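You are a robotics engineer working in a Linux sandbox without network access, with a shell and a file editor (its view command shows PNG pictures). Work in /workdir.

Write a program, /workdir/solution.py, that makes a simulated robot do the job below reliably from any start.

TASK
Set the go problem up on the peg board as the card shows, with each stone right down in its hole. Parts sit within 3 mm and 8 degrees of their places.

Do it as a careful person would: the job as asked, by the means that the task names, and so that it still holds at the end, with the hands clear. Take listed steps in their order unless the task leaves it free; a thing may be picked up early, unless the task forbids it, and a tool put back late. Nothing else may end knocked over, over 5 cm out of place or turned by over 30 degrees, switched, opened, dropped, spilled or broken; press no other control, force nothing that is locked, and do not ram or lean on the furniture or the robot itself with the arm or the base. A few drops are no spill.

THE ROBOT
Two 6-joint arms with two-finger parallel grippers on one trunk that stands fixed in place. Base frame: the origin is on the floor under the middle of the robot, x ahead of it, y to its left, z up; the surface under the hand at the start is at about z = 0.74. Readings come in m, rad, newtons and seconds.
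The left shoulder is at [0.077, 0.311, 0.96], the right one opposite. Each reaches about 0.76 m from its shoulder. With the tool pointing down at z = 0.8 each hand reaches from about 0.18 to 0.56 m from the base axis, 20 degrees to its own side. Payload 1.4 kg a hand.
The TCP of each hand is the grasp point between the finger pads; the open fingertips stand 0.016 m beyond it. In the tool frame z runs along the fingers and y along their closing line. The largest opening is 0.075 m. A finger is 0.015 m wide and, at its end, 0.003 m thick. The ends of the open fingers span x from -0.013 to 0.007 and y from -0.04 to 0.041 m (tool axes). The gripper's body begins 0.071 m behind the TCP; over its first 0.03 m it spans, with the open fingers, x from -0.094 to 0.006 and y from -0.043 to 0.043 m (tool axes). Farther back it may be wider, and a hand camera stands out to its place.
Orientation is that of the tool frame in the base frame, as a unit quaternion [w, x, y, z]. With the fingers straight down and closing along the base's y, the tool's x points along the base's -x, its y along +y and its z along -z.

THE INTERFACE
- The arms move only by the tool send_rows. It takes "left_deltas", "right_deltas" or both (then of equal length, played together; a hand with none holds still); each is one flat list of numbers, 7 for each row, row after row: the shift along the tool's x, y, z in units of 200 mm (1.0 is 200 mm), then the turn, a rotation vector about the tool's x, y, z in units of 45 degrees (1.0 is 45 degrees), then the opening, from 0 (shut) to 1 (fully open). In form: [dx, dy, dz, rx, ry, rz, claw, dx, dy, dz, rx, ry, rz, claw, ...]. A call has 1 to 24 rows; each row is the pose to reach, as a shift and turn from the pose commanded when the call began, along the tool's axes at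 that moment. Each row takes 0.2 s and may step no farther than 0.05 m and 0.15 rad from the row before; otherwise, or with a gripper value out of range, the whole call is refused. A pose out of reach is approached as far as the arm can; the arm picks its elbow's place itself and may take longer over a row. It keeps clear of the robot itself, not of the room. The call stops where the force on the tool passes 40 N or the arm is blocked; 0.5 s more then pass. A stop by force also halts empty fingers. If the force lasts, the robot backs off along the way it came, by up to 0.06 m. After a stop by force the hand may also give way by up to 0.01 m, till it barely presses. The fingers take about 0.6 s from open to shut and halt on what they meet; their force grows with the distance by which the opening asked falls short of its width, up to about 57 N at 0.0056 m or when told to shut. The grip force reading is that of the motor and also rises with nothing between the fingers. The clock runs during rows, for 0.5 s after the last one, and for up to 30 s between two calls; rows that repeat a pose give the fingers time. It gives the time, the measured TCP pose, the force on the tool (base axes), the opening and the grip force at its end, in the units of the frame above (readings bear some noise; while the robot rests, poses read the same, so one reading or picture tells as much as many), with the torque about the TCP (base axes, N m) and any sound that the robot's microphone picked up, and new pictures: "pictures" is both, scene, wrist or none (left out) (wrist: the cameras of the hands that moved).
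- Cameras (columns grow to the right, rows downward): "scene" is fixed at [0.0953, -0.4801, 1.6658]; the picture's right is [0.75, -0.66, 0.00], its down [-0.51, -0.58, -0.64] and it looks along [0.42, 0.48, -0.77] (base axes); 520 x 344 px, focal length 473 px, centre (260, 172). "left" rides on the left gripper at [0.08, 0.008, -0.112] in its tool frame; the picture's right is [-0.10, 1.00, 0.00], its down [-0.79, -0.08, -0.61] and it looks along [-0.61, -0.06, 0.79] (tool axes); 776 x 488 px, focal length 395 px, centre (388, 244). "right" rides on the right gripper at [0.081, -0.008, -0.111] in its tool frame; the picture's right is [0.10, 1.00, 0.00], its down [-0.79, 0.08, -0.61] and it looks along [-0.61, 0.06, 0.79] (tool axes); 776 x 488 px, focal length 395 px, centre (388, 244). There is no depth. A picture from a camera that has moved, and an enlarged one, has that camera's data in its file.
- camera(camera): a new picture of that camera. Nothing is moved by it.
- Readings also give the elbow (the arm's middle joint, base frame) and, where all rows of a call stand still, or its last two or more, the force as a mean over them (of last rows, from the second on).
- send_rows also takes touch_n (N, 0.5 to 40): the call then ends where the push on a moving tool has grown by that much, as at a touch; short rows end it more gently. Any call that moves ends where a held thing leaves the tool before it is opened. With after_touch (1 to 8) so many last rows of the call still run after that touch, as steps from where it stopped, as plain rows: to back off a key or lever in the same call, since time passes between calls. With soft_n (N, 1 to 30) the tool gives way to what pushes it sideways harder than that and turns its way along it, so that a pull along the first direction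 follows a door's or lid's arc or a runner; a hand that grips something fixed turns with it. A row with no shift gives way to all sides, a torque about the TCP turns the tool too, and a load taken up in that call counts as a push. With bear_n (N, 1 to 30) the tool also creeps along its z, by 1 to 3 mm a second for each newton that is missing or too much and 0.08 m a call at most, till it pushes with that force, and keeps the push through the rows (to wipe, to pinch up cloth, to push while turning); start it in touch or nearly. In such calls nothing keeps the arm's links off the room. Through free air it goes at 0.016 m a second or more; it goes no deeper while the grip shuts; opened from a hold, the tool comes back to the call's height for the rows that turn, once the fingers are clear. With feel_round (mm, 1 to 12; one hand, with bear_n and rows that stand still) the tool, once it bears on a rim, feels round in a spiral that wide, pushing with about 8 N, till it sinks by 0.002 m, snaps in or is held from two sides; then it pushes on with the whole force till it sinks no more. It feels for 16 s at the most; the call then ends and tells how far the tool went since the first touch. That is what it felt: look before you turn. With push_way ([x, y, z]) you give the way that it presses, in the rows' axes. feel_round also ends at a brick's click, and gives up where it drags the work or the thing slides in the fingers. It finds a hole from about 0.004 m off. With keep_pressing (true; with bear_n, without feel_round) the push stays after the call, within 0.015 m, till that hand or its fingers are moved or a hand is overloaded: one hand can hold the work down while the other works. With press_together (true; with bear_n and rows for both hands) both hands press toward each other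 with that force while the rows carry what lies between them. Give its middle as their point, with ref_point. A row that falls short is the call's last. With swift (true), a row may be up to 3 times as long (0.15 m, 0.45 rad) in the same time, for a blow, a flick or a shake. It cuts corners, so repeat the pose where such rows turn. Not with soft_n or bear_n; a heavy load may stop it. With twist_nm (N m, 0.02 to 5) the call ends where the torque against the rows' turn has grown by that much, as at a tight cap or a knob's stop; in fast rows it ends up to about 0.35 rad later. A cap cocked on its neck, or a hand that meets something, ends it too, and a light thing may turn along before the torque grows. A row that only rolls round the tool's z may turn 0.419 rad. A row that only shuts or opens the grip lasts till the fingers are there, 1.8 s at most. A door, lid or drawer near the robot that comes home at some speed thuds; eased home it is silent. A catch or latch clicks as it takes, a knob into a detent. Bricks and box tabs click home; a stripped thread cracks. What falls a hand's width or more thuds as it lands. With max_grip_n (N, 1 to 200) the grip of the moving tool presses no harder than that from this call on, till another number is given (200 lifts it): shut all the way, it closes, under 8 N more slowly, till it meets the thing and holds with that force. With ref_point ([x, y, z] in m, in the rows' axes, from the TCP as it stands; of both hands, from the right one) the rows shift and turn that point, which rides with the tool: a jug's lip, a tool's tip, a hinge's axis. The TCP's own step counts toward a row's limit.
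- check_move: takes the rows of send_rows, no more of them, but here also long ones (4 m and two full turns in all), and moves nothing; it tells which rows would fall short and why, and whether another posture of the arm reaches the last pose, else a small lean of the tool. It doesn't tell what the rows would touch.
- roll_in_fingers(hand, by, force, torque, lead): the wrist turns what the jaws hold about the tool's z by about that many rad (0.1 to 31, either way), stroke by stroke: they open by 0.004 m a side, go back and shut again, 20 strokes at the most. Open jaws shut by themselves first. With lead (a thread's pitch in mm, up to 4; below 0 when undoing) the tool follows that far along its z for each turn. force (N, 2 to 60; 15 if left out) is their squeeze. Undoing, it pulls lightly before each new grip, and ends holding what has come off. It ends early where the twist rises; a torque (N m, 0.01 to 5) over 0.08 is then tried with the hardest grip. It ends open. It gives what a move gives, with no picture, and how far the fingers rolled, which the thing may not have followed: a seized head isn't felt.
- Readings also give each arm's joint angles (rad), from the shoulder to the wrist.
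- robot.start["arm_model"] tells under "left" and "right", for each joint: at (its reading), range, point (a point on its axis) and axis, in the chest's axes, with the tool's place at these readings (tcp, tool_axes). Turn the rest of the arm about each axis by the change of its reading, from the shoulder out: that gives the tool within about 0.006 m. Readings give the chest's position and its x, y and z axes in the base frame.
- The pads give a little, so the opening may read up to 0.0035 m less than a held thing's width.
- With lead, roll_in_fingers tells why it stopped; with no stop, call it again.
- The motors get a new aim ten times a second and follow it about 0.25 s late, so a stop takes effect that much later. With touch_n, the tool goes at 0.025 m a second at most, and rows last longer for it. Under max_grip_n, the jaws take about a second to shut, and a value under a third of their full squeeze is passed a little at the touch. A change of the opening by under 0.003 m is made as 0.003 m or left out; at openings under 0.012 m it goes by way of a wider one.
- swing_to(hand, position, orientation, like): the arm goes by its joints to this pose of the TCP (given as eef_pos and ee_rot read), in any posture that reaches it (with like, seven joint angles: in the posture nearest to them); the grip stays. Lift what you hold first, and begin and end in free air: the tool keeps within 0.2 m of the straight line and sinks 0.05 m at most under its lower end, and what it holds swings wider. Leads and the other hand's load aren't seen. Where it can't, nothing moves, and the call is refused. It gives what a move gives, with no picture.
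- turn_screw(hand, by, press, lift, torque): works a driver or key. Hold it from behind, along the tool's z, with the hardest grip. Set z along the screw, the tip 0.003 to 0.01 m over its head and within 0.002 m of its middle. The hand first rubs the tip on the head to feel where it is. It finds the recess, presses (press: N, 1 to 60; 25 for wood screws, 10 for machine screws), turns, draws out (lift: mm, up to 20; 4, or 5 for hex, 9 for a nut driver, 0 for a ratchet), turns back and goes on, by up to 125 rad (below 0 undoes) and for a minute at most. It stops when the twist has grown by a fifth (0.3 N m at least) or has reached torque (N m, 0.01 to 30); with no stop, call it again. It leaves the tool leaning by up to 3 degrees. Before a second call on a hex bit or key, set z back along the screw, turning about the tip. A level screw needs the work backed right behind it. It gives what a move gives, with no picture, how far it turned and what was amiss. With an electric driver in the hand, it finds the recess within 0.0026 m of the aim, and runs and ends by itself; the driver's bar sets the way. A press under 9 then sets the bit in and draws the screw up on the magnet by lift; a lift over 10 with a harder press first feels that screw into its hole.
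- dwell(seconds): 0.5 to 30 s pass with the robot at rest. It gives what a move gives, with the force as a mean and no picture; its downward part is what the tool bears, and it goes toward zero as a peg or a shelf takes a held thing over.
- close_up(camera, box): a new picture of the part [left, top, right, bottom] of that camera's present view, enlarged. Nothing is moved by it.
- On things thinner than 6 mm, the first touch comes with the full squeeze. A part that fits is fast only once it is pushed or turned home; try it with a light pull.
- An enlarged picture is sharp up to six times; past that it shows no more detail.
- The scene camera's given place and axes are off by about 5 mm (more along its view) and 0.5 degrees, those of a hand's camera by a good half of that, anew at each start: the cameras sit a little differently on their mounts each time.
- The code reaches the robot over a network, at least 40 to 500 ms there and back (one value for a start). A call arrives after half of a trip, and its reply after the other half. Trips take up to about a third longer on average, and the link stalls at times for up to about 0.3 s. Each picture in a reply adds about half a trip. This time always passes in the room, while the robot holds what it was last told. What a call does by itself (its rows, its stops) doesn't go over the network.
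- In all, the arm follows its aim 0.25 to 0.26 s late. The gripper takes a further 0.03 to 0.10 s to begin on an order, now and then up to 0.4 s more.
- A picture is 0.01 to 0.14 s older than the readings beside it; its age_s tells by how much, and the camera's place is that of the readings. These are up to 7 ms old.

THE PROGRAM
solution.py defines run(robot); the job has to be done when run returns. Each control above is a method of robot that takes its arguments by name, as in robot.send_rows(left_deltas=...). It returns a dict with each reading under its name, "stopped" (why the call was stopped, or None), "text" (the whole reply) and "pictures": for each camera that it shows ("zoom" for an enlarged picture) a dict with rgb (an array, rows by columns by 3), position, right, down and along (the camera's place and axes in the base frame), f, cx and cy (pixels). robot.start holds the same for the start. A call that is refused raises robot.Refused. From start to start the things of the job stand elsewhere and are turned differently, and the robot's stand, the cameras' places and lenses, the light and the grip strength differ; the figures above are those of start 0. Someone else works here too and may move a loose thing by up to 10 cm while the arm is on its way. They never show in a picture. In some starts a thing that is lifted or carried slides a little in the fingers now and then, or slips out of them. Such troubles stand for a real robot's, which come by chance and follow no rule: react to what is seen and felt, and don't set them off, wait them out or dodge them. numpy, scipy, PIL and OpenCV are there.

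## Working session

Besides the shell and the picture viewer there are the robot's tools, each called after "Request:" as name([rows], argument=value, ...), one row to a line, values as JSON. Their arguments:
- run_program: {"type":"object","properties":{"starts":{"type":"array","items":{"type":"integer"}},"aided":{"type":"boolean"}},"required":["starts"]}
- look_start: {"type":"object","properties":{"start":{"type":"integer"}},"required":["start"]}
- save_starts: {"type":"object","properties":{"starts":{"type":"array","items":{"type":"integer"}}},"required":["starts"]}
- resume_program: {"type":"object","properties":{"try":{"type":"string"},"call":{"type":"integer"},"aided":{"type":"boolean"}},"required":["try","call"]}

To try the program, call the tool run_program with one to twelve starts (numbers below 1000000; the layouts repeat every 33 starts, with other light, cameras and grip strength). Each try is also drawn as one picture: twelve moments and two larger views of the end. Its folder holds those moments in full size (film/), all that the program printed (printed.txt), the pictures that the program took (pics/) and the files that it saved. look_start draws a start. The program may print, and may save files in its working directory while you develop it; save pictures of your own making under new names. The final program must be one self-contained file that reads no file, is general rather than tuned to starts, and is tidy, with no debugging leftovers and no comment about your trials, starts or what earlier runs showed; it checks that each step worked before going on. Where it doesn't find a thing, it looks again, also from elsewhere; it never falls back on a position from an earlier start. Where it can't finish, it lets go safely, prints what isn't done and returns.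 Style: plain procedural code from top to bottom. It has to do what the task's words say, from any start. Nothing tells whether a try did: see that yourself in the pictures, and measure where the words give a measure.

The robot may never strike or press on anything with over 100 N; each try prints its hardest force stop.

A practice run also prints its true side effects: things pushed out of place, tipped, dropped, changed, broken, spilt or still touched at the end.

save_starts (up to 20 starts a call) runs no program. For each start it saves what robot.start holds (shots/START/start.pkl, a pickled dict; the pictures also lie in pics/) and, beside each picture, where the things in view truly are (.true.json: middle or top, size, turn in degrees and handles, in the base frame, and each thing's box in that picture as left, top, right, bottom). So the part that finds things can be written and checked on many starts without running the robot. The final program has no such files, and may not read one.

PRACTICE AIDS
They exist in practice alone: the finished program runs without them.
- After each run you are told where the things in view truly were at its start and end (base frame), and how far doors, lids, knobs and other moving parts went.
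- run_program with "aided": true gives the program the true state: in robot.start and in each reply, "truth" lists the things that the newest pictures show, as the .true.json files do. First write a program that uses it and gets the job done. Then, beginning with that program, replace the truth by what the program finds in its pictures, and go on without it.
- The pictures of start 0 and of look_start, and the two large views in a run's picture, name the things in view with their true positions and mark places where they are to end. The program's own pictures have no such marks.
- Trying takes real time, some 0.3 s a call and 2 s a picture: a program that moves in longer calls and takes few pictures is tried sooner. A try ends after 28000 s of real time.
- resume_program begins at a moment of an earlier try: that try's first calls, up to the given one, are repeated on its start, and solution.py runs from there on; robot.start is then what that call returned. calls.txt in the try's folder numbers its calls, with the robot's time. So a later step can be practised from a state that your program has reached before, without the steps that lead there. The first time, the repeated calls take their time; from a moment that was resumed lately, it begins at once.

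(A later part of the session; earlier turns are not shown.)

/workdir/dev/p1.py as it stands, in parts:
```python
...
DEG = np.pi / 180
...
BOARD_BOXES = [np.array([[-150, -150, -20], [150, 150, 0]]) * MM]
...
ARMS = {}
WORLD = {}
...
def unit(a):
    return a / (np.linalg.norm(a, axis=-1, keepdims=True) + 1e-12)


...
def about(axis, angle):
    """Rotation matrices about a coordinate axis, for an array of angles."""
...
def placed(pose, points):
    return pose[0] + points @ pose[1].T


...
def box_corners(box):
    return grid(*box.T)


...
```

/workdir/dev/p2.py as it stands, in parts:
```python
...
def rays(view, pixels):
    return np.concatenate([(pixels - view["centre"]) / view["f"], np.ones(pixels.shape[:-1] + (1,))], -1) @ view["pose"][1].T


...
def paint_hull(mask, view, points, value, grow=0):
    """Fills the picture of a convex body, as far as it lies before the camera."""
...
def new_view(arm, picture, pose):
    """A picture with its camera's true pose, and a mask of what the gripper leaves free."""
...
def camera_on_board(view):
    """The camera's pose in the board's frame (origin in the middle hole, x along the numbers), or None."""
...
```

```bash
cd /workdir; cat dev/p2.py
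```

```text
# ---------------------------------------------------------------------------------------------- pictures

def project(view, points):
    seen = local(view["pose"], points)
    return seen[..., :2] / np.maximum(seen[..., 2:], 1e-4) * view["f"] + view["centre"]


def rays(view, pixels):
    return np.concatenate([(pixels - view["centre"]) / view["f"], np.ones(pixels.shape[:-1] + (1,))], -1) @ view["pose"][1].T


def at_height(view, pixels, z):
    eye, ray = view["pose"][0], rays(view, pixels)
    return eye + ray * (z - eye[2]) / ray[..., 2:]


def sample(image, pixels, outside=0.0):
    flat = pixels.reshape(-1, 2).astype(np.float32)
    table = np.concatenate([flat, np.zeros((1024 - len(flat) % 1024, 2), np.float32)]).reshape(-1, 1024, 2)
    values = cv2.remap(image, table, None, cv2.INTER_LINEAR, borderMode=cv2.BORDER_CONSTANT, borderValue=(outside,) * 3)
    return values.reshape((-1,) + image.shape[2:])[:len(flat)].reshape(pixels.shape[:-1] + image.shape[2:])


def blurred(image, sigma):
    return cv2.GaussianBlur(image, (0, 0), sigma)


def woodness(rgb):
    return (rgb[..., 0] - rgb[..., 2]) / (rgb[..., 0] + rgb[..., 2] + 12)


def finger_piece(sections, side, gap):
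    return np.array([(x, side * (gap / 2 + y), s[0]) for s in sections for x in s[1:3] for y in s[3:5]])


def paint_hull(mask, view, points, value, grow=0):
    """Fills the picture of a convex body, as far as it lies before the camera."""
    seen = local(view["pose"], points)
    front, back = seen[seen[:, 2] > 0.01], seen[seen[:, 2] <= 0.01]
    cuts = [a + (b - a) * (a[2] - 0.01) / (a[2] - b[2]) for a in front for b in back]
    if len(front):
        pixels = project(view, placed(view["pose"], np.array([*front, *cuts])))
        hull = cv2.convexHull(np.round(np.clip(pixels, -30000, 30000)).astype(np.int32))
        cv2.fillConvexPoly(mask, hull, value)
        cv2.polylines(mask, [hull], True, value, 1 + 2 * int(grow))


def new_view(arm, picture, pose):
    """A picture with its camera's true pose, and a mask of what the gripper leaves free."""
    rgb = picture["rgb"].astype(np.float32)
    view = {"pose": pose, "f": picture["f"], "centre": np.array([picture["cx"], picture["cy"]]) - 0.5, "rgb": rgb,
            "light": np.log(rgb.mean(2) + 8), "wood": woodness(blurred(rgb, 0.8)), "free": np.ones(rgb.shape[:2], np.float32)}
    own = dict(view, pose=arm["mount"])
    doubt = 0.4 * MM if arm["fingertips"] is not None else 7 * MM
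    for side in (-1, 1):
        for k in range(len(FINGER) - 1):
            paint_hull(view["free"], own, finger_piece(FINGER[k:k + 2], side, arm["gap"]), 0, (doubt + k * 0.3 * MM) * view["f"] / 0.14)
    half = max(arm["gap"] / 2 + 0.033, 0.056)
    paint_hull(view["free"], own, grid([-0.09, 0.006], [-half, half], [-0.1, -0.056]), 0, (doubt + 2 * MM) * view["f"] / 0.09)
    return view


def look(arm):
    """A picture of the hand's camera. Where it shows the board, the board gives the camera's pose."""
    picture = arm["robot"].camera(camera=arm["name"])["pictures"][arm["name"]]
    view = new_view(arm, picture, compose(true_pose(arm, arm["read"]), arm["mount"]))
    view["on_board"] = camera_on_board(view)
    if view["on_board"] is not None and WORLD["calibrated"]:
        board = compose(view["pose"], inverse(view["on_board"]))
        heading = np.arctan2(board[1][1, 0], board[1][0, 0])
        near = view["pose"][0] + 0.15 * view["pose"][1][:, 2]
        if np.linalg.norm(placed(WORLD["board"], local(board, near)) - near) > 6 * MM or \
                np.linalg.norm(turn_of(WORLD["board"][1].T @ board[1])) > 2 * DEG:
            WORLD["board"] = np.r_[board[0][:2], BOARD_Z], about(2, heading)
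        view["pose"] = compose(WORLD["board"], view["on_board"])
    return view


def close_up(arm, view, point, width):
    """An enlarged picture of the place round a point, about so wide there."""
    rows, columns = view["light"].shape
    half = np.clip(width * view["f"] / local(view["pose"], point)[2], columns / 6, columns) / 2 * np.array([1, rows / columns])
    middle = np.clip(project(view, point), half, [columns, rows] - half)
    box = [int(edge) for edge in (*(middle - half), *(middle + half))]
    picture = arm["robot"].close_up(camera=arm["name"], box=box)["pictures"]["zoom"]
    return dict(new_view(arm, picture, view["pose"]), on_board=view["on_board"])


def tool_in(arm, view):
    return compose(view["pose"], inverse(arm["mount"]))


# ------------------------------------------------------------------------------------ fitting to pictures

def pose_step(view, pose, points, normals, offsets, weights):
    """Normal equations for a shift and turn of a body whose points are to move by offsets along picture normals."""
    seen = local(view["pose"], points)
    pull = np.c_[normals, -(normals * seen[:, :2]).sum(1) / seen[:, 2]] * view["f"] / seen[:, 2:] @ view["pose"][1].T
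    J = np.c_[pull, np.cross(points - pose[0], pull)]
    return J.T @ (J * weights[:, None]), J.T @ (offsets * weights)


def fit_body(views, pose, measure, spread, reaches, axes=np.eye(3), expected=None):
    """Moves a rigid body till its outline lies on the pictures' edges.

    measure(view, pose, reach) gives points, picture normals, the offsets to the edges found and their weights.
    spread tells how far the shift and turn along the given axes may well differ from the expected pose.
    """
    expected = expected or pose
    frame = np.kron(np.eye(2), axes)
    prior = frame @ np.diag(np.asarray(spread, float) ** -2) @ frame.T
    for reach in reaches:
        A, b = prior.copy(), prior @ np.r_[expected[0] - pose[0], turn_of(expected[1] @ pose[1].T)]
        found = [measure(view, pose, reach) for view in views]
        step = np.zeros(6)
        for softness in (1.0, 0.4, 0.25):
            moved = pose[0] + step[:3], turn(step[3:]) @ pose[1]
            sums = [A, b]
            for view, (points, normals, offsets, weights) in zip(views, found):
                left = offsets - ((project(view, placed(moved, local(pose, points))) - project(view, points)) * normals).sum(1)
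                terms = pose_step(view, pose, points, normals, offsets, weights / (1 + (left / (softness * reach)) ** 2) ** 2)
                sums = [sums[0] + terms[0], sums[1] + terms[1]]
            step = np.linalg.solve(*sums)
        pose = pose[0] + step[:3], turn(step[3:]) @ pose[1]
    return pose


def strongest(response, reach):
    """Where rows of responses, sampled from -reach to reach, peak (nearer peaks preferred), and how high."""
    where = np.linspace(-reach, reach, response.shape[1])
    k = 1 + (response * np.exp(-0.5 * (where / reach) ** 2))[:, 1:-1].argmax(1)
    a, b, c = (response[np.arange(len(k)), k + i] for i in (-1, 0, 1))
    fraction = np.clip(0.5 * (a - c) / np.minimum(a - 2 * b + c, -1e-9), -1, 1)
    return where[k] + fraction * (where[1] - where[0]), np.maximum(b, 0)


def across(image, pixels, normals, reach, span=1.0):
    """How much the image grows along the normals, at places from -reach to reach."""
    line = pixels[:, None] + normals[:, None] * np.linspace(-reach, reach, 2 * int(reach) + 5)[:, None]
    return sample(image, line + span * normals[:, None]) - sample(image, line - span * normals[:, None])


def hull_outline(view, corners, spacing):
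    """Points along the outline of a convex body, with their outward normals in the picture."""
    pixels = project(view, corners)
    ring = cv2.convexHull(pixels.astype(np.float32), returnPoints=False).ravel()
    points, normals = [], []
    for i, j in zip(ring, np.roll(ring, -1)):
        count = int(np.linalg.norm(corners[j] - corners[i]) / spacing) + 1
        points.append(corners[i] + (corners[j] - corners[i]) * ((np.arange(count) + 0.5) / count)[:, None])
        normal = unit((pixels[j] - pixels[i])[::-1] * [1, -1])
        normals.append(np.tile(normal * np.sign(normal @ (pixels[i] - pixels.mean(0))), (count, 1)))
    return np.concatenate(points), np.concatenate(normals)


# --------------------------------------------------------------------------------------------- the board

def dark_spots(view):
    """Dark spots of a hole's size on wood, as places in the board's plane, the clearest first."""
    xs, ys = np.arange(0.2, 0.85, MM), np.arange(-0.5, 0.5, MM)
    places = grid(xs, ys, [BOARD_Z]).reshape(len(xs), len(ys), 3)
    pixels = project(view, places)
    light = sample(view["light"], pixels, float(view["light"].mean()))
    on_wood = cv2.blur((sample(view["wood"], pixels) > 0.25).astype(np.float32), (21, 21)) > 0.5
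    depth = blurred(light, 7) - blurred(light, 3)
    peaks = (depth == cv2.dilate(depth, np.ones((11, 11)))) & (depth > 0.07) & on_wood & (sample(view["free"], pixels) > 0.9)
    return places[peaks][np.argsort(-depth[peaks]), :2]


def largest_lattice(spots, headings):
    """The largest set of spots on a square lattice of the board's pitch: their lattice numbers and indices."""
    tree, nodes = cKDTree(spots), grid(range(-8, 10), range(-8, 10))
    best = np.zeros((0, 2)), np.zeros(0, int)
    for heading, seed in grid(headings, range(min(len(spots), 50))):
        numbers = grid([0, 1], [0, 1])
        miss, index = tree.query(spots[int(seed)] + PITCH * numbers @ about(2, heading)[:2, :2].T)
        if seed in best[1] or miss.max() > 0.4 * PITCH:
            continue
        for reach in (2, 3, 4, 5, 7, 10):
            H = None
            if len(numbers) >= 9 and np.ptp(numbers, axis=0).min() >= 2:
                H = cv2.findHomography(numbers, spots[index])[0]
            if H is None:
                H = np.r_[np.linalg.lstsq(np.c_[numbers, np.ones(len(index))], spots[index], rcond=None)[0].T, [[0, 0, 1]]]
            near = nodes[np.abs(nodes - 0.5).max(1) < reach]
            miss, index = tree.query(cv2.perspectiveTransform(near[None], H)[0])
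            numbers, index = near[miss < 3.5 * MM], index[miss < 3.5 * MM]
            if len(index) < 4:
                break
        if len(index) > len(best[1]):
            best = numbers, index
    return best


def fit_camera(view, points, pixels):
    """The view with its camera moved so that the points show at the pixels, and the misses that remain."""
    def moved(x):
        return dict(view, pose=(view["pose"][0] + x[:3], turn(x[3:]) @ view["pose"][1]))
    fit = least_squares(lambda x: (project(moved(x), points) - pixels).ravel(), np.zeros(6), loss="soft_l1", f_scale=0.3)
    return moved(fit.x), np.linalg.norm(fit.fun.reshape(-1, 2), axis=1)


def ring_centres(view, nodes):
    """The centres of the printed rings near the nodes, and which of them show whole."""
    angles = (np.arange(4)[:, None] * 90 + [22, 37, 53, 68]).ravel() * DEG
    spokes = np.c_[np.cos(angles), np.sin(angles), 0 * angles]
    radii = RING_RADIUS + np.arange(-1.6, 4.3, 0.2) * MM
    light = np.exp(sample(view["light"], project(view, nodes[:, None, None] + spokes[:, None] * radii[:, None])))
    outside = light[..., -5:].mean(-1)
    rise = np.maximum(np.diff(light), 0) ** 2 + 1e-9
    edges = (rise * (radii[1:] + radii[:-1]) / 2).sum(-1) / rise.sum(-1)
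    A = np.c_[spokes[:, :2], np.ones(len(spokes))]
    circles = edges @ np.linalg.pinv(A).T
    whole = ((edges - circles @ A.T).std(1) < 0.4 * MM) & (outside.min(1) > 0.7 * outside.max(1))
    whole &= ((light.min(-1) / outside).max(1) < 0.85) & (np.abs(circles[:, 2] - RING_RADIUS) < 0.9 * MM)
    return nodes + np.c_[circles[:, :2], np.zeros(len(nodes))], whole


def camera_on_board(view):
    """The camera's pose in the board's frame (origin in the middle hole, x along the numbers), or None."""
    board = WORLD["board"]
    spots = dark_spots(view)
    if len(spots) < 10:
        return None
    heading = 0.0 if board is None else np.arctan2(board[1][1, 0], board[1][0, 0])
    numbers, index = largest_lattice(spots, heading + np.array([0, 25, -25]) * DEG)
    if len(index) < 10:
        return None
    nodes, spots = np.c_[numbers * PITCH, np.zeros(len(index))], np.c_[spots[index], np.full(len(index), BOARD_Z)]
    seen = fit_camera(dict(view, pose=(view["pose"][0] - (spots - nodes).mean(0), view["pose"][1])), nodes, project(view, spots))[0]
    nodes = grid(range(-10, 11), range(-10, 11), [0]) * PITCH
    eye = seen["pose"][0]
    visible = (eye[2] / ((nodes - eye) ** 2).sum(1) > 1.3) & (sample(view["free"], project(seen, nodes)) > 0.9)
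    for _ in range(2):
        centres, whole = ring_centres(seen, nodes)
        whole &= visible
        if whole.sum() < 10 or np.linalg.svd(nodes[whole] - nodes[whole].mean(0))[1][1] < 1.5 * PITCH:
            return None
        seen, misses = fit_camera(seen, nodes[whole], project(seen, centres[whole]))
    if np.median(misses) > 0.5:
        return None
    # Which 9 by 9 nodes are the board: those with the holes, and with wood between and round them.
    cells = project(seen, nodes + [PITCH / 2, PITCH / 2, 0])
    wooden = np.where(sample(view["wood"], cells) > 0.25, 0.5, -1.5) * (sample(view["free"], cells) > 0.9)
    score = cv2.filter2D((3.0 * whole - visible).reshape(21, 21), -1, np.ones((9, 9)), borderType=cv2.BORDER_CONSTANT)
    score += cv2.filter2D(wooden.reshape(21, 21), -1, np.ones((10, 10)), borderType=cv2.BORDER_CONSTANT)
    score = score.ravel()
    if board is not None:
        middle = placed(seen["pose"], local(view["pose"], board[0]))
        score = score + 4 * (np.linalg.norm(nodes - middle, axis=1) < PITCH / 2)
    second, first = np.argsort(score)[-2:]
    if score[first] - score[second] < 3:
        return None
    return seen["pose"][0] - nodes[first], seen["pose"][1]


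def hole_place(hole):
    """The mouth of the hole (column, row), both counted from 0 at A1."""
    return placed(WORLD["board"], np.array([hole[1] - 4, 4 - hole[0], 0]) * PITCH)


def hole_name(hole):
    return "ABCDEFGHJ"[hole[0]] + str(hole[1] + 1)


# ------------------------------------------------------------------------------------------- calibration

def fit_arms():
    """Fits the joints' errors, the cameras' mounts and the board's pose to all sightings of the board."""
    arms = [arm for arm in ARMS.values() if arm["sightings"]]
    spread = np.r_[np.array([1.2, 1, 1, 3, 3, 3]) * DEG, [1 * MM] * 3, [4 * MM] * 3, [0.35 * DEG] * 3]

    def misfit(x):
        WORLD["board"] = board = np.array([x[0], x[1], BOARD_Z]), about(2, x[2])
        misses, priors = [], [x[3:]]
        for arm, errors in zip(arms, x[3:].reshape(len(arms), -1) * spread):
            arm["joint_error"], arm["base_error"] = errors[:6], errors[6:9]
            arm["mount"] = mount = arm["given_mount"][0] + errors[9:12], turn(errors[12:]) @ arm["given_mount"][1]
            for q, on_board in arm["sightings"]:
                model, seen = compose(true_pose(arm, q), mount), compose(board, on_board)
                misses += [(model[0] - seen[0]) / MM, turn_of(model[1] @ seen[1].T) / (0.2 * DEG)]
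            if arm["fingertips"] is not None:
                priors.append((placed(mount, arm["fingertips"]) - FINGER[0, 0] * UP) / (0.05 * MM))
        return np.concatenate(priors + misses)

    start = np.r_[WORLD["board"][0][:2], turn_of(WORLD["board"][1])[2], np.zeros(len(arms) * len(spread))]
    misses = misfit(least_squares(misfit, start, x_scale="jac").x)
    return np.abs(misses[-6 * sum(len(arm["sightings"]) for arm in arms):]).max()


def find_fingertips(arm):
    """Finds the point between the open fingertips in the camera's frame."""
    view = look(arm)
    tool = tool_in(arm, view)
    tips = placed(tool, FINGER[0, 0] * UP)
    zoom = close_up(arm, view, tips, 0.11)
    image = blurred(zoom["light"], 1.2)

    def measure(view, pose, reach):
        outlines = [hull_outline(view, placed(pose, finger_piece(FINGER[:4], side, arm["gap"]) - FINGER[0, 0] * UP), 0.3 * MM)
                    for side in (-1, 1)]
        points, normals = (np.concatenate(part) for part in zip(*outlines))
        near_tip = local(pose, points)[:, 2] > -15 * MM
        points, normals = points[near_tip], normals[near_tip]
        offsets, contrast = strongest(across(image, project(view, points), normals, reach), reach)
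        return points, normals, offsets, np.minimum(contrast / 0.15, 1)

    pose = fit_body([zoom], (tips, tool[1]), measure, [5 * MM] * 3 + [0.1 * DEG] * 3, (30, 20, 12, 8, 5, 4))
    _, _, offsets, weights = measure(zoom, pose, 5)
    if np.mean(weights * (np.abs(offsets) < 2.5)) > 0.6:
        arm["fingertips"] = local(zoom["pose"], pose[0])
```

```bash
cd /workdir; cat dev/t_cal.py dev/hook.py dev/stone0.py dev/mm.py; for d in runs/008_*; do echo == $d; cat $d/out.txt | cut -c1-220; done
```

```text
def run(robot):
    WORLD.update(board=None, calibrated=False)
    for name in ('right','left'): ARMS[name]=new_arm(robot,name)
    for arm in ARMS.values(): move(arm,[park_joints(arm)],0.014)
    truth=robot.start['truth']; out=dict(views=[],truth=truth)
    def keep(tag,arm,view,**kw): out['views'].append(dict(tag=tag,arm=arm['name'],pose=view['pose'],f=view['f'],centre=view['centre'],gap=arm['gap'],file=LAST[0],on_board=view['on_board'],read=arm['read'],truth=LAST[1],**kw))
    for arm in ARMS.values():
        s=arm['side']
        for (x,y,z,head,slant) in [(0,0,0.93,-25,8),(-0.11,0.05,0.87,-80,10),(-0.09,0.04,0.83,-20,35),(-0.1,0.03,0.84,-25,0),(-0.1,-0.02,0.86,50,5),(-0.12,0.0,0.88,15,28)]:
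            c=np.array([0.40,0.12*s,0]) if WORLD['board'] is None else WORLD['board'][0]*[1,1,0]
            if x==0 and WORLD['board'] is not None: x,y=-0.12,0.1
            p=c+[x,y*s,z]; R=tool_turn(head*s*DEG,slant*DEG)
            while joint_room(arm,motor_joints(arm,(p,R)))<0.1: p[:2]+=0.01*unit(arm['base'][:2]-p[:2])
            move(arm,[motor_joints(arm,(p,R))],0.075 if slant==0 else 0.014,rest=1)
            v=look(arm); keep('cal',arm,v)
            if v['on_board'] is None: print('no board',arm['name'],head); continue
            if WORLD['board'] is None:
                b=compose(v['pose'],inverse(v['on_board'])); WORLD['board']=(b[0],about(2,np.arctan2(b[1][1,0],b[1][0,0])))
            arm['sightings'].append((arm['read'],v['on_board'])); m=fit_arms()
            if slant==0:
                before=local(arm['mount'],FINGER[0,0]*UP); find_fingertips(arm); out['views'].append(dict(tag='tips',arm=arm['name'],file=LAST[0],mount=arm['mount']))
                log('tips',None if arm['fingertips'] is None else (arm['fingertips']-before)*1e3); m=fit_arms()
        log(arm['name'],'misfit',m,'joint',arm['joint_error']/DEG,'base',arm['base_error']*1e3,'mount',(arm['mount'][0]-arm['given_mount'][0])*1e3,'board',WORLD['board'][0])
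        WORLD['calibrated']=True; B=WORLD['board'][0]
        for (x,y,z,head,slant) in [(0.40,B[1]+0.16*s,0.98,-10*s,45),(0.40,B[1]+0.10*s,0.92,10*s,62)]:
            move(arm,[motor_joints(arm,(np.array([x,y,z]),tool_turn(head*DEG,slant*DEG)))],0.014,rest=1); keep('card',arm,look(arm))
        for (x,y,z,slant) in [(0.38,0.17,0.93,0),(0.50,0.17,0.88,10),(0.50,0.33,0.88,10),(0.38,0.33,0.93,0)]:
            p=np.array([x,B[1]+y*s,z]); R=tool_turn(0,slant*DEG)
            while joint_room(arm,motor_joints(arm,(p,R)))<0.06: p[:2]+=0.01*unit(arm['base'][:2]-p[:2])
            move(arm,[motor_joints(arm,(p,R))],0.014,rest=1); keep('survey',arm,look(arm))
        loose={tuple(np.round(t['centre'],2)):t for v in out['views'] for t in (v.get('truth') or []) if 'go stone' in t['name'] and t['centre'][2]<0.76 and (t['centre'][1]-B[1])*s>0}
        for t in loose.values():
            c=np.array(t['centre']); radial=np.arctan2(*(c-arm['base'])[1::-1])
            for dh,slant in ((-50,15),(50,15),(0,5)):
                for sl in range(slant,50,5):
                    R=tool_turn(radial+dh*DEG,sl*DEG); p=c-R@[-0.028,0,0.06]; q=motor_joints(arm,(p,R))
                    if joint_room(arm,q)>0.05: break
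                move(arm,[q],0.05,rest=1); v=look(arm); keep('near',arm,v,stone=t); keep('zoom',arm,close_up(arm,v,c,0.09),stone=t)
        move(arm,[park_joints(arm)],0.014); WORLD['calibrated']=False
    out['arms']={n:{k:v for k,v in a.items() if k!='robot'} for n,a in ARMS.items()}; out['board']=WORLD['board']
    pickle.dump(out,open('data.pkl','wb'))
def park_joints(arm): return np.array([0.55*arm['side'],0.0,1.7,1.35,0,0])

import os, pickle, glob, sys, time, traceback
np.set_printoptions(precision=3,suppress=True,linewidth=200)
LAST=[None,None,0.0]; OUT=open('out.txt','w') if 'runs' in os.getcwd() else sys.stdout
def log(*a): print(f'[{LAST[2]:.0f}]',*a,file=OUT,flush=True)
class Spy:
    def __init__(s,r): s.r=r; s.start=r.start; s.Refused=r.Refused; s.n=0
    def __getattr__(s,k):
        f=getattr(s.r,k)
        def g(**kw):
            rep=f(**kw); s.n+=1
            if rep.get('pictures'):
                fs=glob.glob('pics/*_'+list(rep['pictures'])[0]+'.png'); LAST[0]=max(fs,key=lambda f:int(os.path.basename(f).split('_')[0])) if fs else None; LAST[1]=rep.get('truth')
            LAST[2]=rep.get('time_s',LAST[2]); return rep
        return g
_run=run
def run(robot): return _run(Spy(robot))
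HEAD=np.array([(0,-6),(8,-6),(9,-5),(9,3),(7,6),(0,6)])*1e-3
PEG=np.array([(0,-18),(1.5,-18),(3,-14.5),(3,-6)])*1e-3
def unit(a): return a/np.linalg.norm(a,axis=-1,keepdims=True)
def stone_outline(eye,c,u,gap=0.0012,HEAD=HEAD,PEG=PEG):
    d=eye-c; h=d@u; e1=d-h*u+1e-7*np.roll(u,1)*[1,-2,3]; rho=np.linalg.norm(e1); e1/=rho; F=np.array([e1,np.cross(u,e1),u])
    parts=[]
    for prof in (HEAD,PEG):
        s=np.diff(prof,axis=0); n=unit(np.c_[s[:,1],-s[:,0]])
        lim=((n*prof[:-1]).sum(1)-n[:,1]*h)/np.maximum(n[:,0]*rho,1e-9)
        X,T,S=[],[],[]
        for k in range(1,len(prof)-1):
            r,z=prof[k]; m=max(8,int(2*np.pi*r/gap)); a=(np.arange(m)+0.5)*2*np.pi/m
            front=(np.cos(a)>lim[k-1]).astype(int)+(np.cos(a)>lim[k]); a=a[front>0]
            X.append(np.c_[r*np.cos(a),r*np.sin(a),z+0*a]); T.append(np.c_[-np.sin(a),np.cos(a),0*a]); S.append(front[front>0]==1)
        for k in np.flatnonzero(np.abs(lim)<1):
            m=max(1,int(np.linalg.norm(s[k])*rho/np.linalg.norm(d)/gap+0.5)); P=prof[k]+s[k]*((np.arange(m)+0.5)/m)[:,None]
            for a in (np.arccos(lim[k]),-np.arccos(lim[k])):
                X.append(np.c_[P[:,0]*np.cos(a),P[:,0]*np.sin(a),P[:,1]]); T.append(np.tile([s[k,0]*np.cos(a),s[k,0]*np.sin(a),s[k,1]],(m,1))); S.append(np.ones(m,bool))
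        parts.append([np.concatenate(w) for w in (X,T,S)])
    E=np.array([rho,0,h]); out=[]
    def within(X,prof):
        P=X[:,None]+unit(E-X)[:,None]*np.arange(0.0005,0.02,0.0005)[:,None]
        q=prof[prof[:,0]>0]
        return (np.hypot(P[...,0],P[...,1])<np.interp(P[...,2],q[:,1],q[:,0],left=0,right=0)).any(1)
    for i,(X,T,S) in enumerate(parts):
        keep=~within(X,(PEG,HEAD)[i]); out.append((X[keep],T[keep],S[keep],np.full(keep.sum(),i==1)))
    X,T,S,G=[np.concatenate(w) for w in zip(*out)]
    return c+X@F,unit(T@F),S,G
import sys
from PIL import Image, ImageDraw
# usage: mm.py out cols scale files...
out,cols,sc=sys.argv[1],int(sys.argv[2]),float(sys.argv[3]); fs=sys.argv[4:]
ims=[Image.open(f).convert('RGB') for f in fs]
w=int(max(i.width for i in ims)*sc); h=int(max(i.height for i in ims)*sc)
M=Image.new('RGB',(cols*w,((len(ims)+cols-1)//cols)*h))
for k,(i,f) in enumerate(zip(ims,fs)):
    j=i.resize((int(i.width*sc),int(i.height*sc)),Image.LANCZOS); ImageDraw.Draw(j).text((3,3),f.split('/')[-1][:-4],fill=(255,0,0))
    M.paste(j,((k%cols)*w,(k//cols)*h))
M.save(out)
== runs/008_start35
[14] tips [ 0.809  0.64  -1.212]
[19] right misfit 1.9012041905570711 joint [-0.    -0.414  0.617 -0.753  0.653 -0.175] base [-0.     0.    -0.004] mount [-4.078  0.879  2.208] board [ 0.565 -0.048  0.76 ]
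[55] tips [-1.392  1.421 -3.018]
[61] left misfit 1.8039887882828627 joint [-1.241 -0.301  0.64  -0.382  4.364 -2.214] base [-0.072 -0.393 -0.003] mount [-3.034 -0.883  8.379] board [ 0.565 -0.047  0.76 ]
== runs/008_start38
[16] tips [ 0.587  1.507 -1.019]
[22] right misfit 2.1948654862694417 joint [ 0.    -0.039  0.167 -0.095 -2.422 -3.789] base [ 0.    -0.     0.479] mount [ 1.772  0.35  -2.406] board [ 0.513 -0.026  0.76 ]
[60] tips [-0.241  0.995  0.034]
[67] left misfit 2.189297673933982 joint [-0.459 -0.535  1.094 -0.569  2.144  3.513] base [ 0.024 -0.104  0.321] mount [ 1.927 -0.042 -7.388] board [ 0.509 -0.02   0.76 ]
== runs/008_start41
[14] tips [ 0.064  0.998 -1.244]
[20] right misfit 2.100220194620972 joint [ 0.    -0.132  0.186 -1.091 -1.756  2.366] base [ 0.    -0.     0.441] mount [ 1.406 -1.141 -3.593] board [ 0.552 -0.029  0.76 ]
[64] tips [-0.936  1.157 -1.555]
[70] left misfit 2.269766336419704 joint [-0.657 -0.14   0.312 -1.445  1.985  3.901] base [-0.025 -0.394  0.374] mount [ 1.682 -1.433 -1.407] board [ 0.551 -0.027  0.76 ]
== runs/008_start43
[14] tips [ 0.853  0.576 -0.676]
[19] right misfit 1.8646624392160693 joint [-0.    -0.034  0.468  1.486 -1.031  1.822] base [-0.    -0.     0.258] mount [ 1.122 -1.463 -2.202] board [ 0.518 -0.025  0.76 ]
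[63] tips [-0.181  1.126 -0.602]
[69] left misfit 1.9615350110759044 joint [-0.734 -0.186  0.671  0.846  1.685  2.17 ] base [-0.05  -0.321  0.331] mount [-0.052 -2.482 -1.258] board [ 0.518 -0.025  0.76 ]
== runs/008_start44
[16] tips None
[24] right misfit 8.050556629183248 joint [-0.    -1.849  3.549  5.393 -1.726 31.248] base [-0.     0.    -0.956] mount [-29.837  23.133   6.627] board [0.413 0.037 0.76 ]
[77] tips None
[85] left misfit 20.78139263415546 joint [ 3.199  2.392 -1.803  1.855  1.15   2.827] base [ 0.134 -4.861 -0.427] mount [ 0.656 -9.051 -4.485] board [0.47  0.022 0.76 ]
== runs/008_start45
[14] tips [-0.067  0.592 -0.81 ]
[20] right misfit 1.5578814502428262 joint [-0.    -0.034  0.709  2.291  1.372 -1.211] base [-0.    -0.     0.023] mount [-0.819  4.592  5.077] board [0.527 0.001 0.76 ]
[62] left misfit 1.555516831975412 joint [-0.359  0.229  0.571  2.624  2.223 -1.146] base [-0.053  0.192 -0.012] mount [-2.139  1.733  0.088] board [ 0.53  -0.002  0.76 ]
== runs/008_start48
[14] tips [ 2.073  2.19  -2.755]
[20] right misfit 3.6238189178123563 joint [-0.     0.166 -0.111 -4.911 -0.249 -1.093] base [0.    0.    0.416] mount [-3.692 -4.919  7.348] board [ 0.561 -0.007  0.76 ]
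[76] tips [ 0.26  -0.107  0.48 ]
[82] left misfit 3.6577979052071554 joint [ 4.119  0.139  0.414  4.305  0.167 -1.088] base [ 0.502  0.196 -0.005] mount [ 6.035 -1.477 -2.611] board [0.541 0.022 0.76 ]
== runs/008_start52
[16] tips [0.405 1.469 0.181]
[22] right misfit 1.392211767698321 joint [ 0.    -0.195  0.355  0.048 -2.448 -0.417] base [ 0.   -0.    0.26] mount [ 4.531 -2.525 -3.986] board [ 0.524 -0.024  0.76 ]
[67] tips [-0.665  1.063 -1.44 ]
[73] left misfit 1.4387204573261259 joint [-1.349 -0.165  0.268 -1.695  1.897  0.697] base [-0.091 -0.32   0.312] mount [-3.922 -1.074  2.827] board [ 0.525 -0.024  0.76 ]
== runs/008_start57
[15] tips [-0.424  1.641  0.352]
[21] right misfit 2.3205571662586766 joint [ 0.    -0.367  0.697  1.101 -0.355 -1.866] base [-0.     0.     0.126] mount [ 1.205  3.478 -2.415] board [ 0.477 -0.105  0.76 ]
[50] tips [-0.658 -0.774 -1.542]
[56] left misfit 2.3254427658365087 joint [-1.234 -0.004  0.413 -0.751  1.448  3.147] base [-0.156  0.071  0.043] mount [-4.447 -2.088  4.941] board [ 0.481 -0.113  0.76 ]
== runs/008_start60
[17] tips [-1.339 -0.066  0.787]
[25] right misfit 1.5838052020457072 joint [ 0.    -0.025 -0.446 -3.744 -1.587 -1.25 ] base [ 0.    -0.     0.298] mount [ 5.065  1.617 -4.376] board [0.56  0.021 0.76 ]
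[70] tips [ 0.249  0.562 -1.095]
[79] left misfit 1.75214884229824 joint [ 2.77   0.181  0.244  2.857  1.051 -0.786] base [0.401 0.149 0.194] mount [ 0.426 -3.368  0.803] board [0.54  0.049 0.76 ]
== runs/008_start64
[15] tips [-0.338  1.302 -0.321]
[22] right misfit 1.8573344994138932 joint [-0.    -0.086  0.574  0.571 -0.073  2.49 ] base [-0.    0.    0.22] mount [1.671 0.476 3.829] board [0.568 0.025 0.76 ]
[65] tips [-0.382  0.298 -1.588]
[72] left misfit 1.8572661528027081 joint [-1.915  0.193 -0.634 -3.11   0.158 -2.019] base [-0.273 -0.053  0.36 ] mount [ 1.814  0.911 -0.131] board [0.581 0.005 0.76 ]
== runs/008_start65
[14] tips [-0.075  1.03  -0.346]
[21] right misfit 1.7408025047856797 joint [-0.     0.075  0.306  1.137  0.29  -2.644] base [0.    0.    0.346] mount [1.883 0.041 0.905] board [0.518 0.023 0.76 ]
[78] tips [-0.418  1.669 -0.86 ]
[84] left misfit 1.7060288551930738 joint [-1.512 -0.085  0.056 -1.566  1.539  0.06 ] base [-0.192 -0.248  0.421] mount [ 4.871  1.447 -0.75 ] board [0.527 0.012 0.76 ]
```

```bash
cd /workdir; cat > dev/ds.py <<'E'
import pickle,sys,glob,numpy as np,cv2
exec(open('/workdir/dev/p1.py').read()); exec(open('/workdir/dev/p2.py').read())
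np.set_printoptions(precision=3,suppress=True,linewidth=200)
RUNS=sorted(glob.glob('/workdir/runs/00[78]_start*'),key=lambda d:int(d.split('start')[1]))
def load(d):
    D=pickle.load(open(d+'/data.pkl','rb')); D['dir']=d; WORLD.update(board=D['board'],calibrated=True); ARMS.clear(); ARMS.update(D['arms']); return D
def view_of(D,r):
    rgb=cv2.imread(D['dir']+'/'+r['file'])[...,::-1]; arm=dict(D['arms'][r['arm']],gap=r['gap'])
    v=new_view(arm,dict(rgb=rgb,f=r['f'],cx=r['centre'][0]+.5,cy=r['centre'][1]+.5),r['pose']); v['on_board']=r['on_board']; v['rec']=r; return v
E
python3 - <<'E'
exec(open('/workdir/dev/ds.py').read())
for d in RUNS:
    D=load(d); print(d[-12:],[ (r['tag'][:3],r['arm'][0],r['file'][5:8]) for r in D['views'] if r['tag']=='cal' and r['on_board'] is None], ''.join('+' if r['on_board'] is not None else '-' for r in D['views'] if r['tag'] in('card','survey')), ''.join('+' if r['on_board'] is not None else '-' for r in D['views'] if r['tag'] in('near',)))
print(D['truth'][:4])
print([t for t in D['truth'] if 'stone' not in t['name']])
E
```

```text
s/007_start7 [] --++-+--++-+ ---+-+---
/007_start18 [] --++-+--++-+ ----+-+++
/008_start35 [] --++-++-++++ +-+
/008_start38 [] --++-++-++++ --++++
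/008_start41 [] --++++--++++ ---+-+---
/008_start43 [] +-++++--++-+ ---+-+-++-----++++
/008_start44 [('cal', 'r', '010'), ('cal', 'r', '017'), ('cal', 'r', '019'), ('cal', 'l', '062')] ---+-+--++-+ --+----++--+
/008_start45 [('cal', 'l', '055')] +-++++--++++ +++--+---
/008_start48 [] --++-++-++++ +-+--------+-++
/008_start52 [] --++++--++++ +-++-+
/008_start57 [] --++-+--++-+ +++
/008_start60 [] +-+++++-++++ -----++++
/008_start64 [('cal', 'r', '005')] +-++++--++++ +++---
/008_start65 [] --++++--++++ ---+++---+++
[{'name': 'go board', 'centre': [0.526, 0.019, 0.75], 'size': [0.3, 0.3, 0.02], 'yaw': -91.0, 'tilt': 0, 'foot_top_z': [0.74, 0.76]}, {'name': 'black go stone', 'centre': [0.474, 0.302, 0.762], 'size': [0.018, 0.018, 0.024], 'yaw': 81.0, 'tilt': 0, 'foot_top_z': [0.75, 0.774]}, {'name': 'black go stone', 'centre': [0.467, 0.259, 0.762], 'size': [0.018, 0.018, 0.024], 'yaw': 81.0, 'tilt': 0, 'foot_top_z': [0.75, 0.774]}, {'name': 'black go stone', 'centre': [0.517, 0.296, 0.762], 'size': [0.018, 0.018, 0.024], 'yaw': 81.0, 'tilt': 0, 'foot_top_z': [0.75, 0.774]}]
[{'name': 'go board', 'centre': [0.526, 0.019, 0.75], 'size': [0.3, 0.3, 0.02], 'yaw': -91.0, 'tilt': 0, 'foot_top_z': [0.74, 0.76]}]
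```

```bash
cd /workdir; python3 dev/mm.py v.png 3 0.66 runs/008_start45/pics/055_left.png runs/008_start64/pics/005_right.png runs/008_start44/pics/010_right.png runs/008_start44/pics/017_right.png runs/008_start44/pics/019_right.png runs/008_start44/pics/062_left.png; python3 - <<'E'
exec(open('/workdir/dev/ds.py').read())
import collections
c=collections.Counter()
for d in RUNS:
    D=load(d)
    for r in D['views']:
        for t in r.get('truth') or []:
            if 'stone' not in t['name']: c[(t['name'],tuple(t['size']),t['tilt'],tuple(t.get('foot_top_z')))]+=1
print(c)
E
```

```text
Counter({('go board', (0.3, 0.3, 0.02), 0, (0.74, 0.76)): 588, ('go problem card', (0.42, 0.193, 0.265), 0, (0.74, 1.005)): 161})
```

View /workdir/v.png

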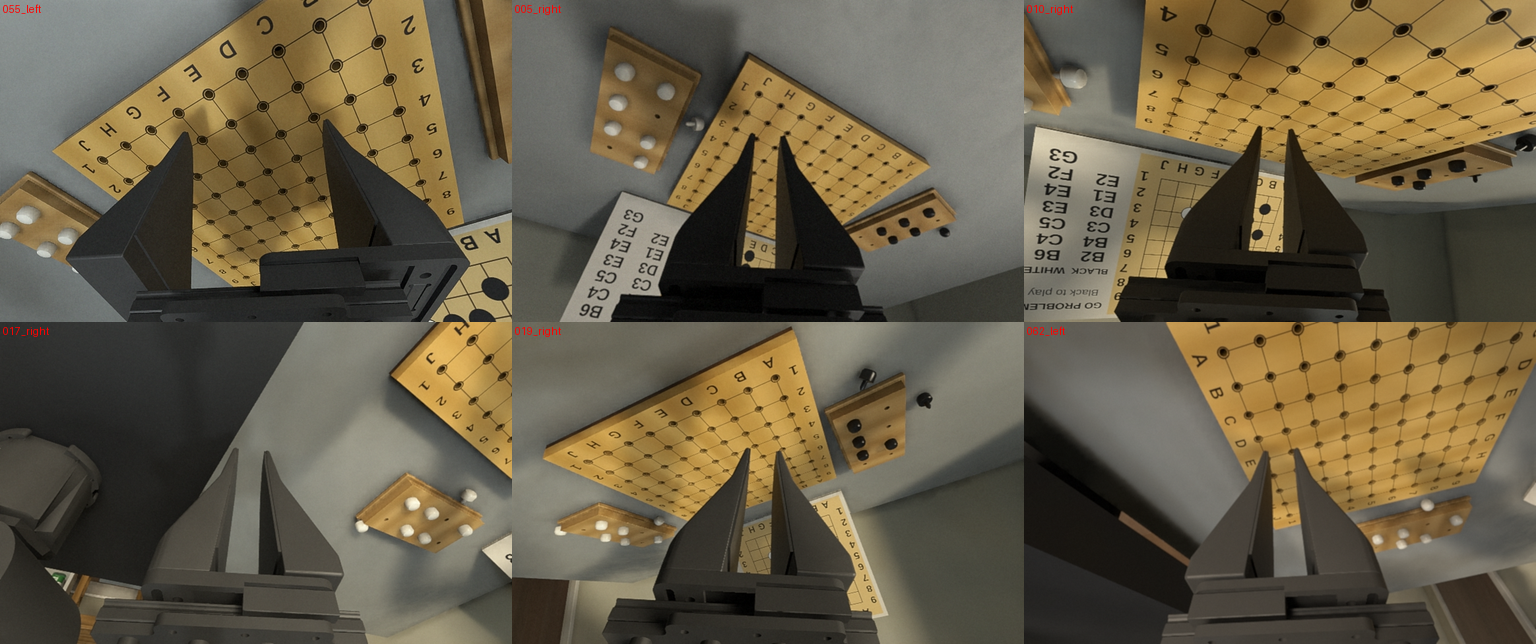

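```bash
cd /workdir; python3 - <<'E'
exec(open('/workdir/dev/ds.py').read())
import inspect,re
src=open('dev/p2.py').read(); s=src[src.index('def camera_on_board'):src.index('def hole_place')]
n=[0]
def rep(m): n[0]+=1; return f"print('fail',{n[0]},{{k:(len(v) if k in ('spots','index') else v.sum() if k in ('whole','visible') else np.median(v) if k=='misses' else np.sort(v)[-3:]) for k,v in locals().items() if k in ('spots','index','whole','visible','misses','score')}}); return None"
exec(re.sub('return None',rep,s))
for st,f in ((45,'055'),(64,'005')):
    D=load(f'runs/008_start{st}'); r=[r for r in D['views'] if f in r['file']][0]; v=view_of(D,r)
    print(camera_on_board(v)); WORLD['board']=None
    print(camera_on_board(v))
    D['arms'][r['arm']]['fingertips']=None; v=view_of(D,r); print(camera_on_board(v))
E
```

```text
fail 3 {'spots': 35, 'index': 35, 'visible': np.int64(67), 'whole': np.int64(0)}
None
(array([-0.17 ,  0.072,  0.187]), array([[ 0.52 ,  0.675,  0.523],
       [ 0.854, -0.415, -0.314],
       [ 0.005,  0.61 , -0.792]]))
(array([-0.17 ,  0.072,  0.187]), array([[ 0.52 ,  0.675,  0.523],
       [ 0.854, -0.415, -0.314],
       [ 0.005,  0.61 , -0.792]]))
(array([-0.261, -0.187,  0.267]), array([[-0.519,  0.602,  0.607],
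       [ 0.854,  0.382,  0.352],
       [-0.02 ,  0.701, -0.713]]))
(array([-0.261, -0.187,  0.267]), array([[-0.519,  0.602,  0.607],
       [ 0.854,  0.382,  0.352],
       [-0.02 ,  0.701, -0.713]]))
(array([-0.262, -0.187,  0.267]), array([[-0.519,  0.601,  0.607],
       [ 0.854,  0.383,  0.352],
       [-0.021,  0.702, -0.712]]))
```

```bash
cd /workdir; python3 - <<'E'
exec(open('/workdir/dev/ds.py').read())
fs=[]
for d in RUNS:
    D=load(d)
    c=[t for r in D['views'] for t in (r.get('truth') or []) if 'card' in t['name']][0]; b=D['truth'][0]
    R=about(2,(b['yaw']+90)*DEG); print(d[-8:],b['centre'],b['yaw']+90,c['centre'],c['yaw'],(np.array(c['centre'])-b['centre'])@R)
    if d[-2:] in ('57','60','64'): fs+= [d+'/'+r['file'] for r in D['views'] if r['tag']=='card'][1:]
import os; os.system('python3 dev/mm.py v.png 3 0.66 '+' '.join(fs))
E
```

```text
7_start7 [0.493, -0.067, 0.75] -2.0 [0.796, -0.091, 0.873] -87.0 [ 0.304 -0.013  0.123]
_start18 [0.507, -0.067, 0.75] -5.0 [0.8, -0.08, 0.873] -85.0 [0.293 0.013 0.123]
_start35 [0.565, -0.051, 0.75] -2.0 [0.838, -0.085, 0.873] -90.0 [ 0.274 -0.024  0.123]
_start38 [0.509, -0.021, 0.75] 7.0 [0.807, -0.079, 0.873] -90.0 [ 0.289 -0.094  0.123]
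_start41 [0.547, -0.023, 0.75] 0.0 [0.812, -0.02, 0.873] -90.0 [0.265 0.003 0.123]
_start43 [0.526, -0.022, 0.75] 1.0 [0.797, 0.004, 0.873] -88.0 [0.271 0.021 0.123]
_start44 [0.502, -0.014, 0.75] -1.0 [0.814, -0.057, 0.873] -90.0 [ 0.313 -0.038  0.123]
_start45 [0.542, -0.005, 0.75] 1.0 [0.814, 0.005, 0.873] -91.0 [0.272 0.005 0.123]
_start48 [0.539, -0.01, 0.75] 2.0 [0.812, -0.02, 0.873] -90.0 [ 0.272 -0.02   0.123]
_start52 [0.523, -0.018, 0.75] -2.0 [0.809, -0.047, 0.873] -87.0 [ 0.287 -0.019  0.123]
_start57 [0.484, -0.105, 0.75] 0.0 [0.793, -0.113, 0.873] -90.0 [ 0.309 -0.008  0.123]
_start60 [0.539, 0.025, 0.75] 1.0 [0.812, 0.03, 0.873] -90.0 [0.273 0.    0.123]
_start64 [0.574, 0.023, 0.75] 2.0 [0.851, 0.018, 0.873] -88.0 [ 0.277 -0.015  0.123]
_start65 [0.526, 0.019, 0.75] -1.0 [0.803, 0.021, 0.873] -86.0 [0.277 0.007 0.123]
```

View /workdir/v.png

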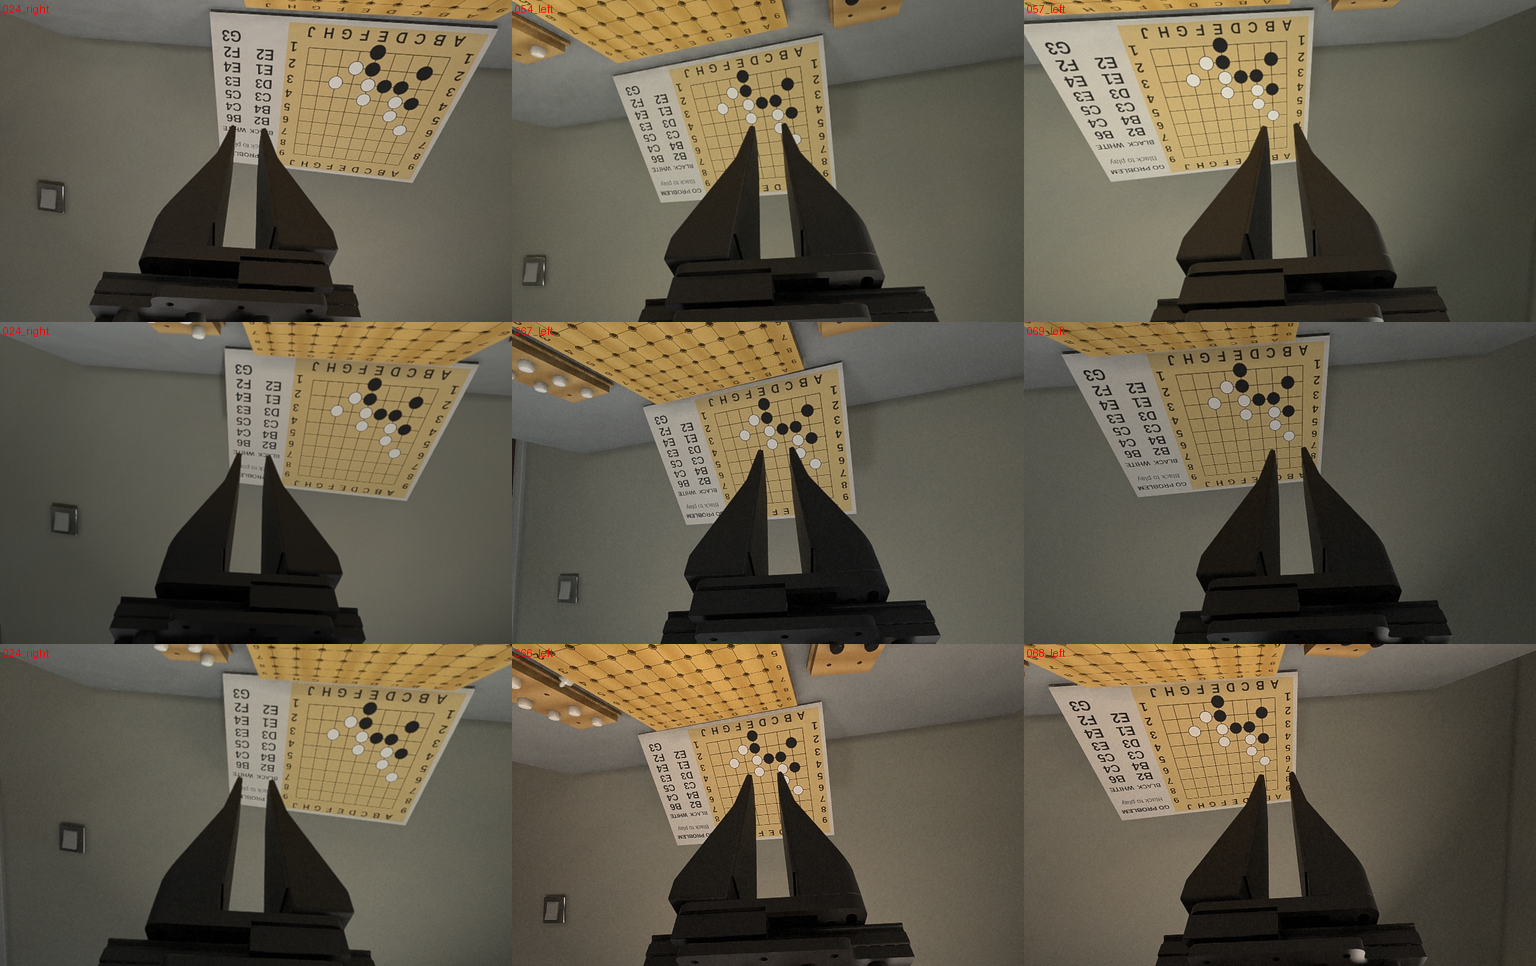

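```bash
cd /workdir; python3 - <<'E'
exec(open('/workdir/dev/ds.py').read())
# panel corners in several views -> triangulate
def corners(v):
    m=(v['wood']>0.2).astype(np.uint8)*(v['free']>0.5)
    paint_hull(m,v,placed(WORLD['board'],box_corners(BOARD_BOXES[0])),0,3)
    m=cv2.morphologyEx(m,cv2.MORPH_OPEN,np.ones((3,3)))
    cs=cv2.findContours(m,cv2.RETR_EXTERNAL,cv2.CHAIN_APPROX_NONE)[0]; c=max(cs,key=cv2.contourArea)
    h=cv2.convexHull(c); q=cv2.approxPolyN(h,4)[0].astype(float)
    return q,cv2.contourArea(c)/cv2.contourArea(q.astype(np.float32))
for d in RUNS:
    if '44' in d: continue
    D=load(d); vs=[view_of(D,r) for r in D['views'] if r['tag']=='card'][1::2]
    P=[]
    for v in vs:
        q,fill=corners(v); r=rays(v,q); o=np.argsort(r[:,2]/r[:,0]); lo,hi=o[:2],o[2:]; lo=lo[np.argsort(-r[lo,1]/r[lo,0])]; hi=hi[np.argsort(-r[hi,1]/r[hi,0])]
        P.append((v['pose'][0],unit(r[np.r_[lo,hi]])))
    X=[]
    for k in range(4):
        A=sum(np.eye(3)-np.outer(r[k],r[k]) for e,r in P); b=sum((np.eye(3)-np.outer(r[k],r[k]))@e for e,r in P); X.append(np.linalg.solve(A,b))
    X=np.array(X); c=[t for r in D['views'] for t in (r.get('truth') or []) if 'card' in t['name']][0]
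    off=D['board'][0]-D['truth'][0]['centre']; off[2]=0
    print(d[-4:],round(fill,2),((X-off-np.array(c['centre'])*[1,1,0])@about(2,(c['yaw']+90)*DEG)).round(3).tolist())
E
```

```text
art7 0.79 [[-0.921, 0.115, 1.03], [-0.936, 0.126, 1.035], [-0.903, 0.111, 1.014], [-0.887, 0.118, 1.01]]
rt18 0.93 [[-0.088, 0.208, 0.75], [-0.082, -0.081, 0.747], [0.058, 0.207, 0.998], [0.069, -0.083, 0.998]]
rt35 0.95 [[-0.06, 0.211, 0.744], [-0.064, -0.089, 0.745], [0.103, 0.214, 1.001], [0.089, -0.087, 0.999]]
rt38 0.93 [[-0.031, 0.217, 0.73], [-0.034, -0.103, 0.73], [0.158, 0.223, 1.01], [0.153, -0.108, 1.009]]
rt41 0.9 [[-0.049, 0.215, 0.736], [-0.054, -0.092, 0.746], [0.122, 0.219, 1.004], [0.111, -0.094, 1.002]]
rt43 0.92 [[-0.067, 0.212, 0.743], [-0.073, -0.087, 0.748], [0.103, 0.218, 1.003], [0.088, -0.09, 1.002]]
rt45 0.75 [[-0.09, 0.207, 0.749], [-0.069, -0.083, 0.747], [-0.069, 0.166, 0.944], [0.103, -0.084, 1.014]]
rt48 0.94 [[0.128, 0.284, 0.682], [0.083, -0.12, 0.7], [0.421, 0.32, 1.055], [0.37, -0.125, 1.044]]
rt52 0.58 [[-0.254, 0.116, 0.819], [-1.501, 0.17, 1.176], [-0.324, 0.09, 0.897], [-0.527, 0.055, 0.901]]
rt57 0.94 [[-0.109, 0.199, 0.757], [-0.102, -0.076, 0.754], [0.029, 0.197, 0.993], [0.041, -0.077, 0.994]]
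rt60 0.94 [[0.126, 0.284, 0.684], [0.061, -0.115, 0.705], [0.404, 0.313, 1.049], [0.308, -0.117, 1.034]]
rt64 0.93 [[-0.162, 0.183, 0.772], [-0.153, -0.065, 0.772], [-0.037, 0.182, 0.984], [-0.039, -0.066, 0.983]]
rt65 0.93 [[-0.123, 0.196, 0.76], [-0.112, -0.074, 0.757], [0.005, 0.192, 0.987], [0.019, -0.073, 0.99]]
```

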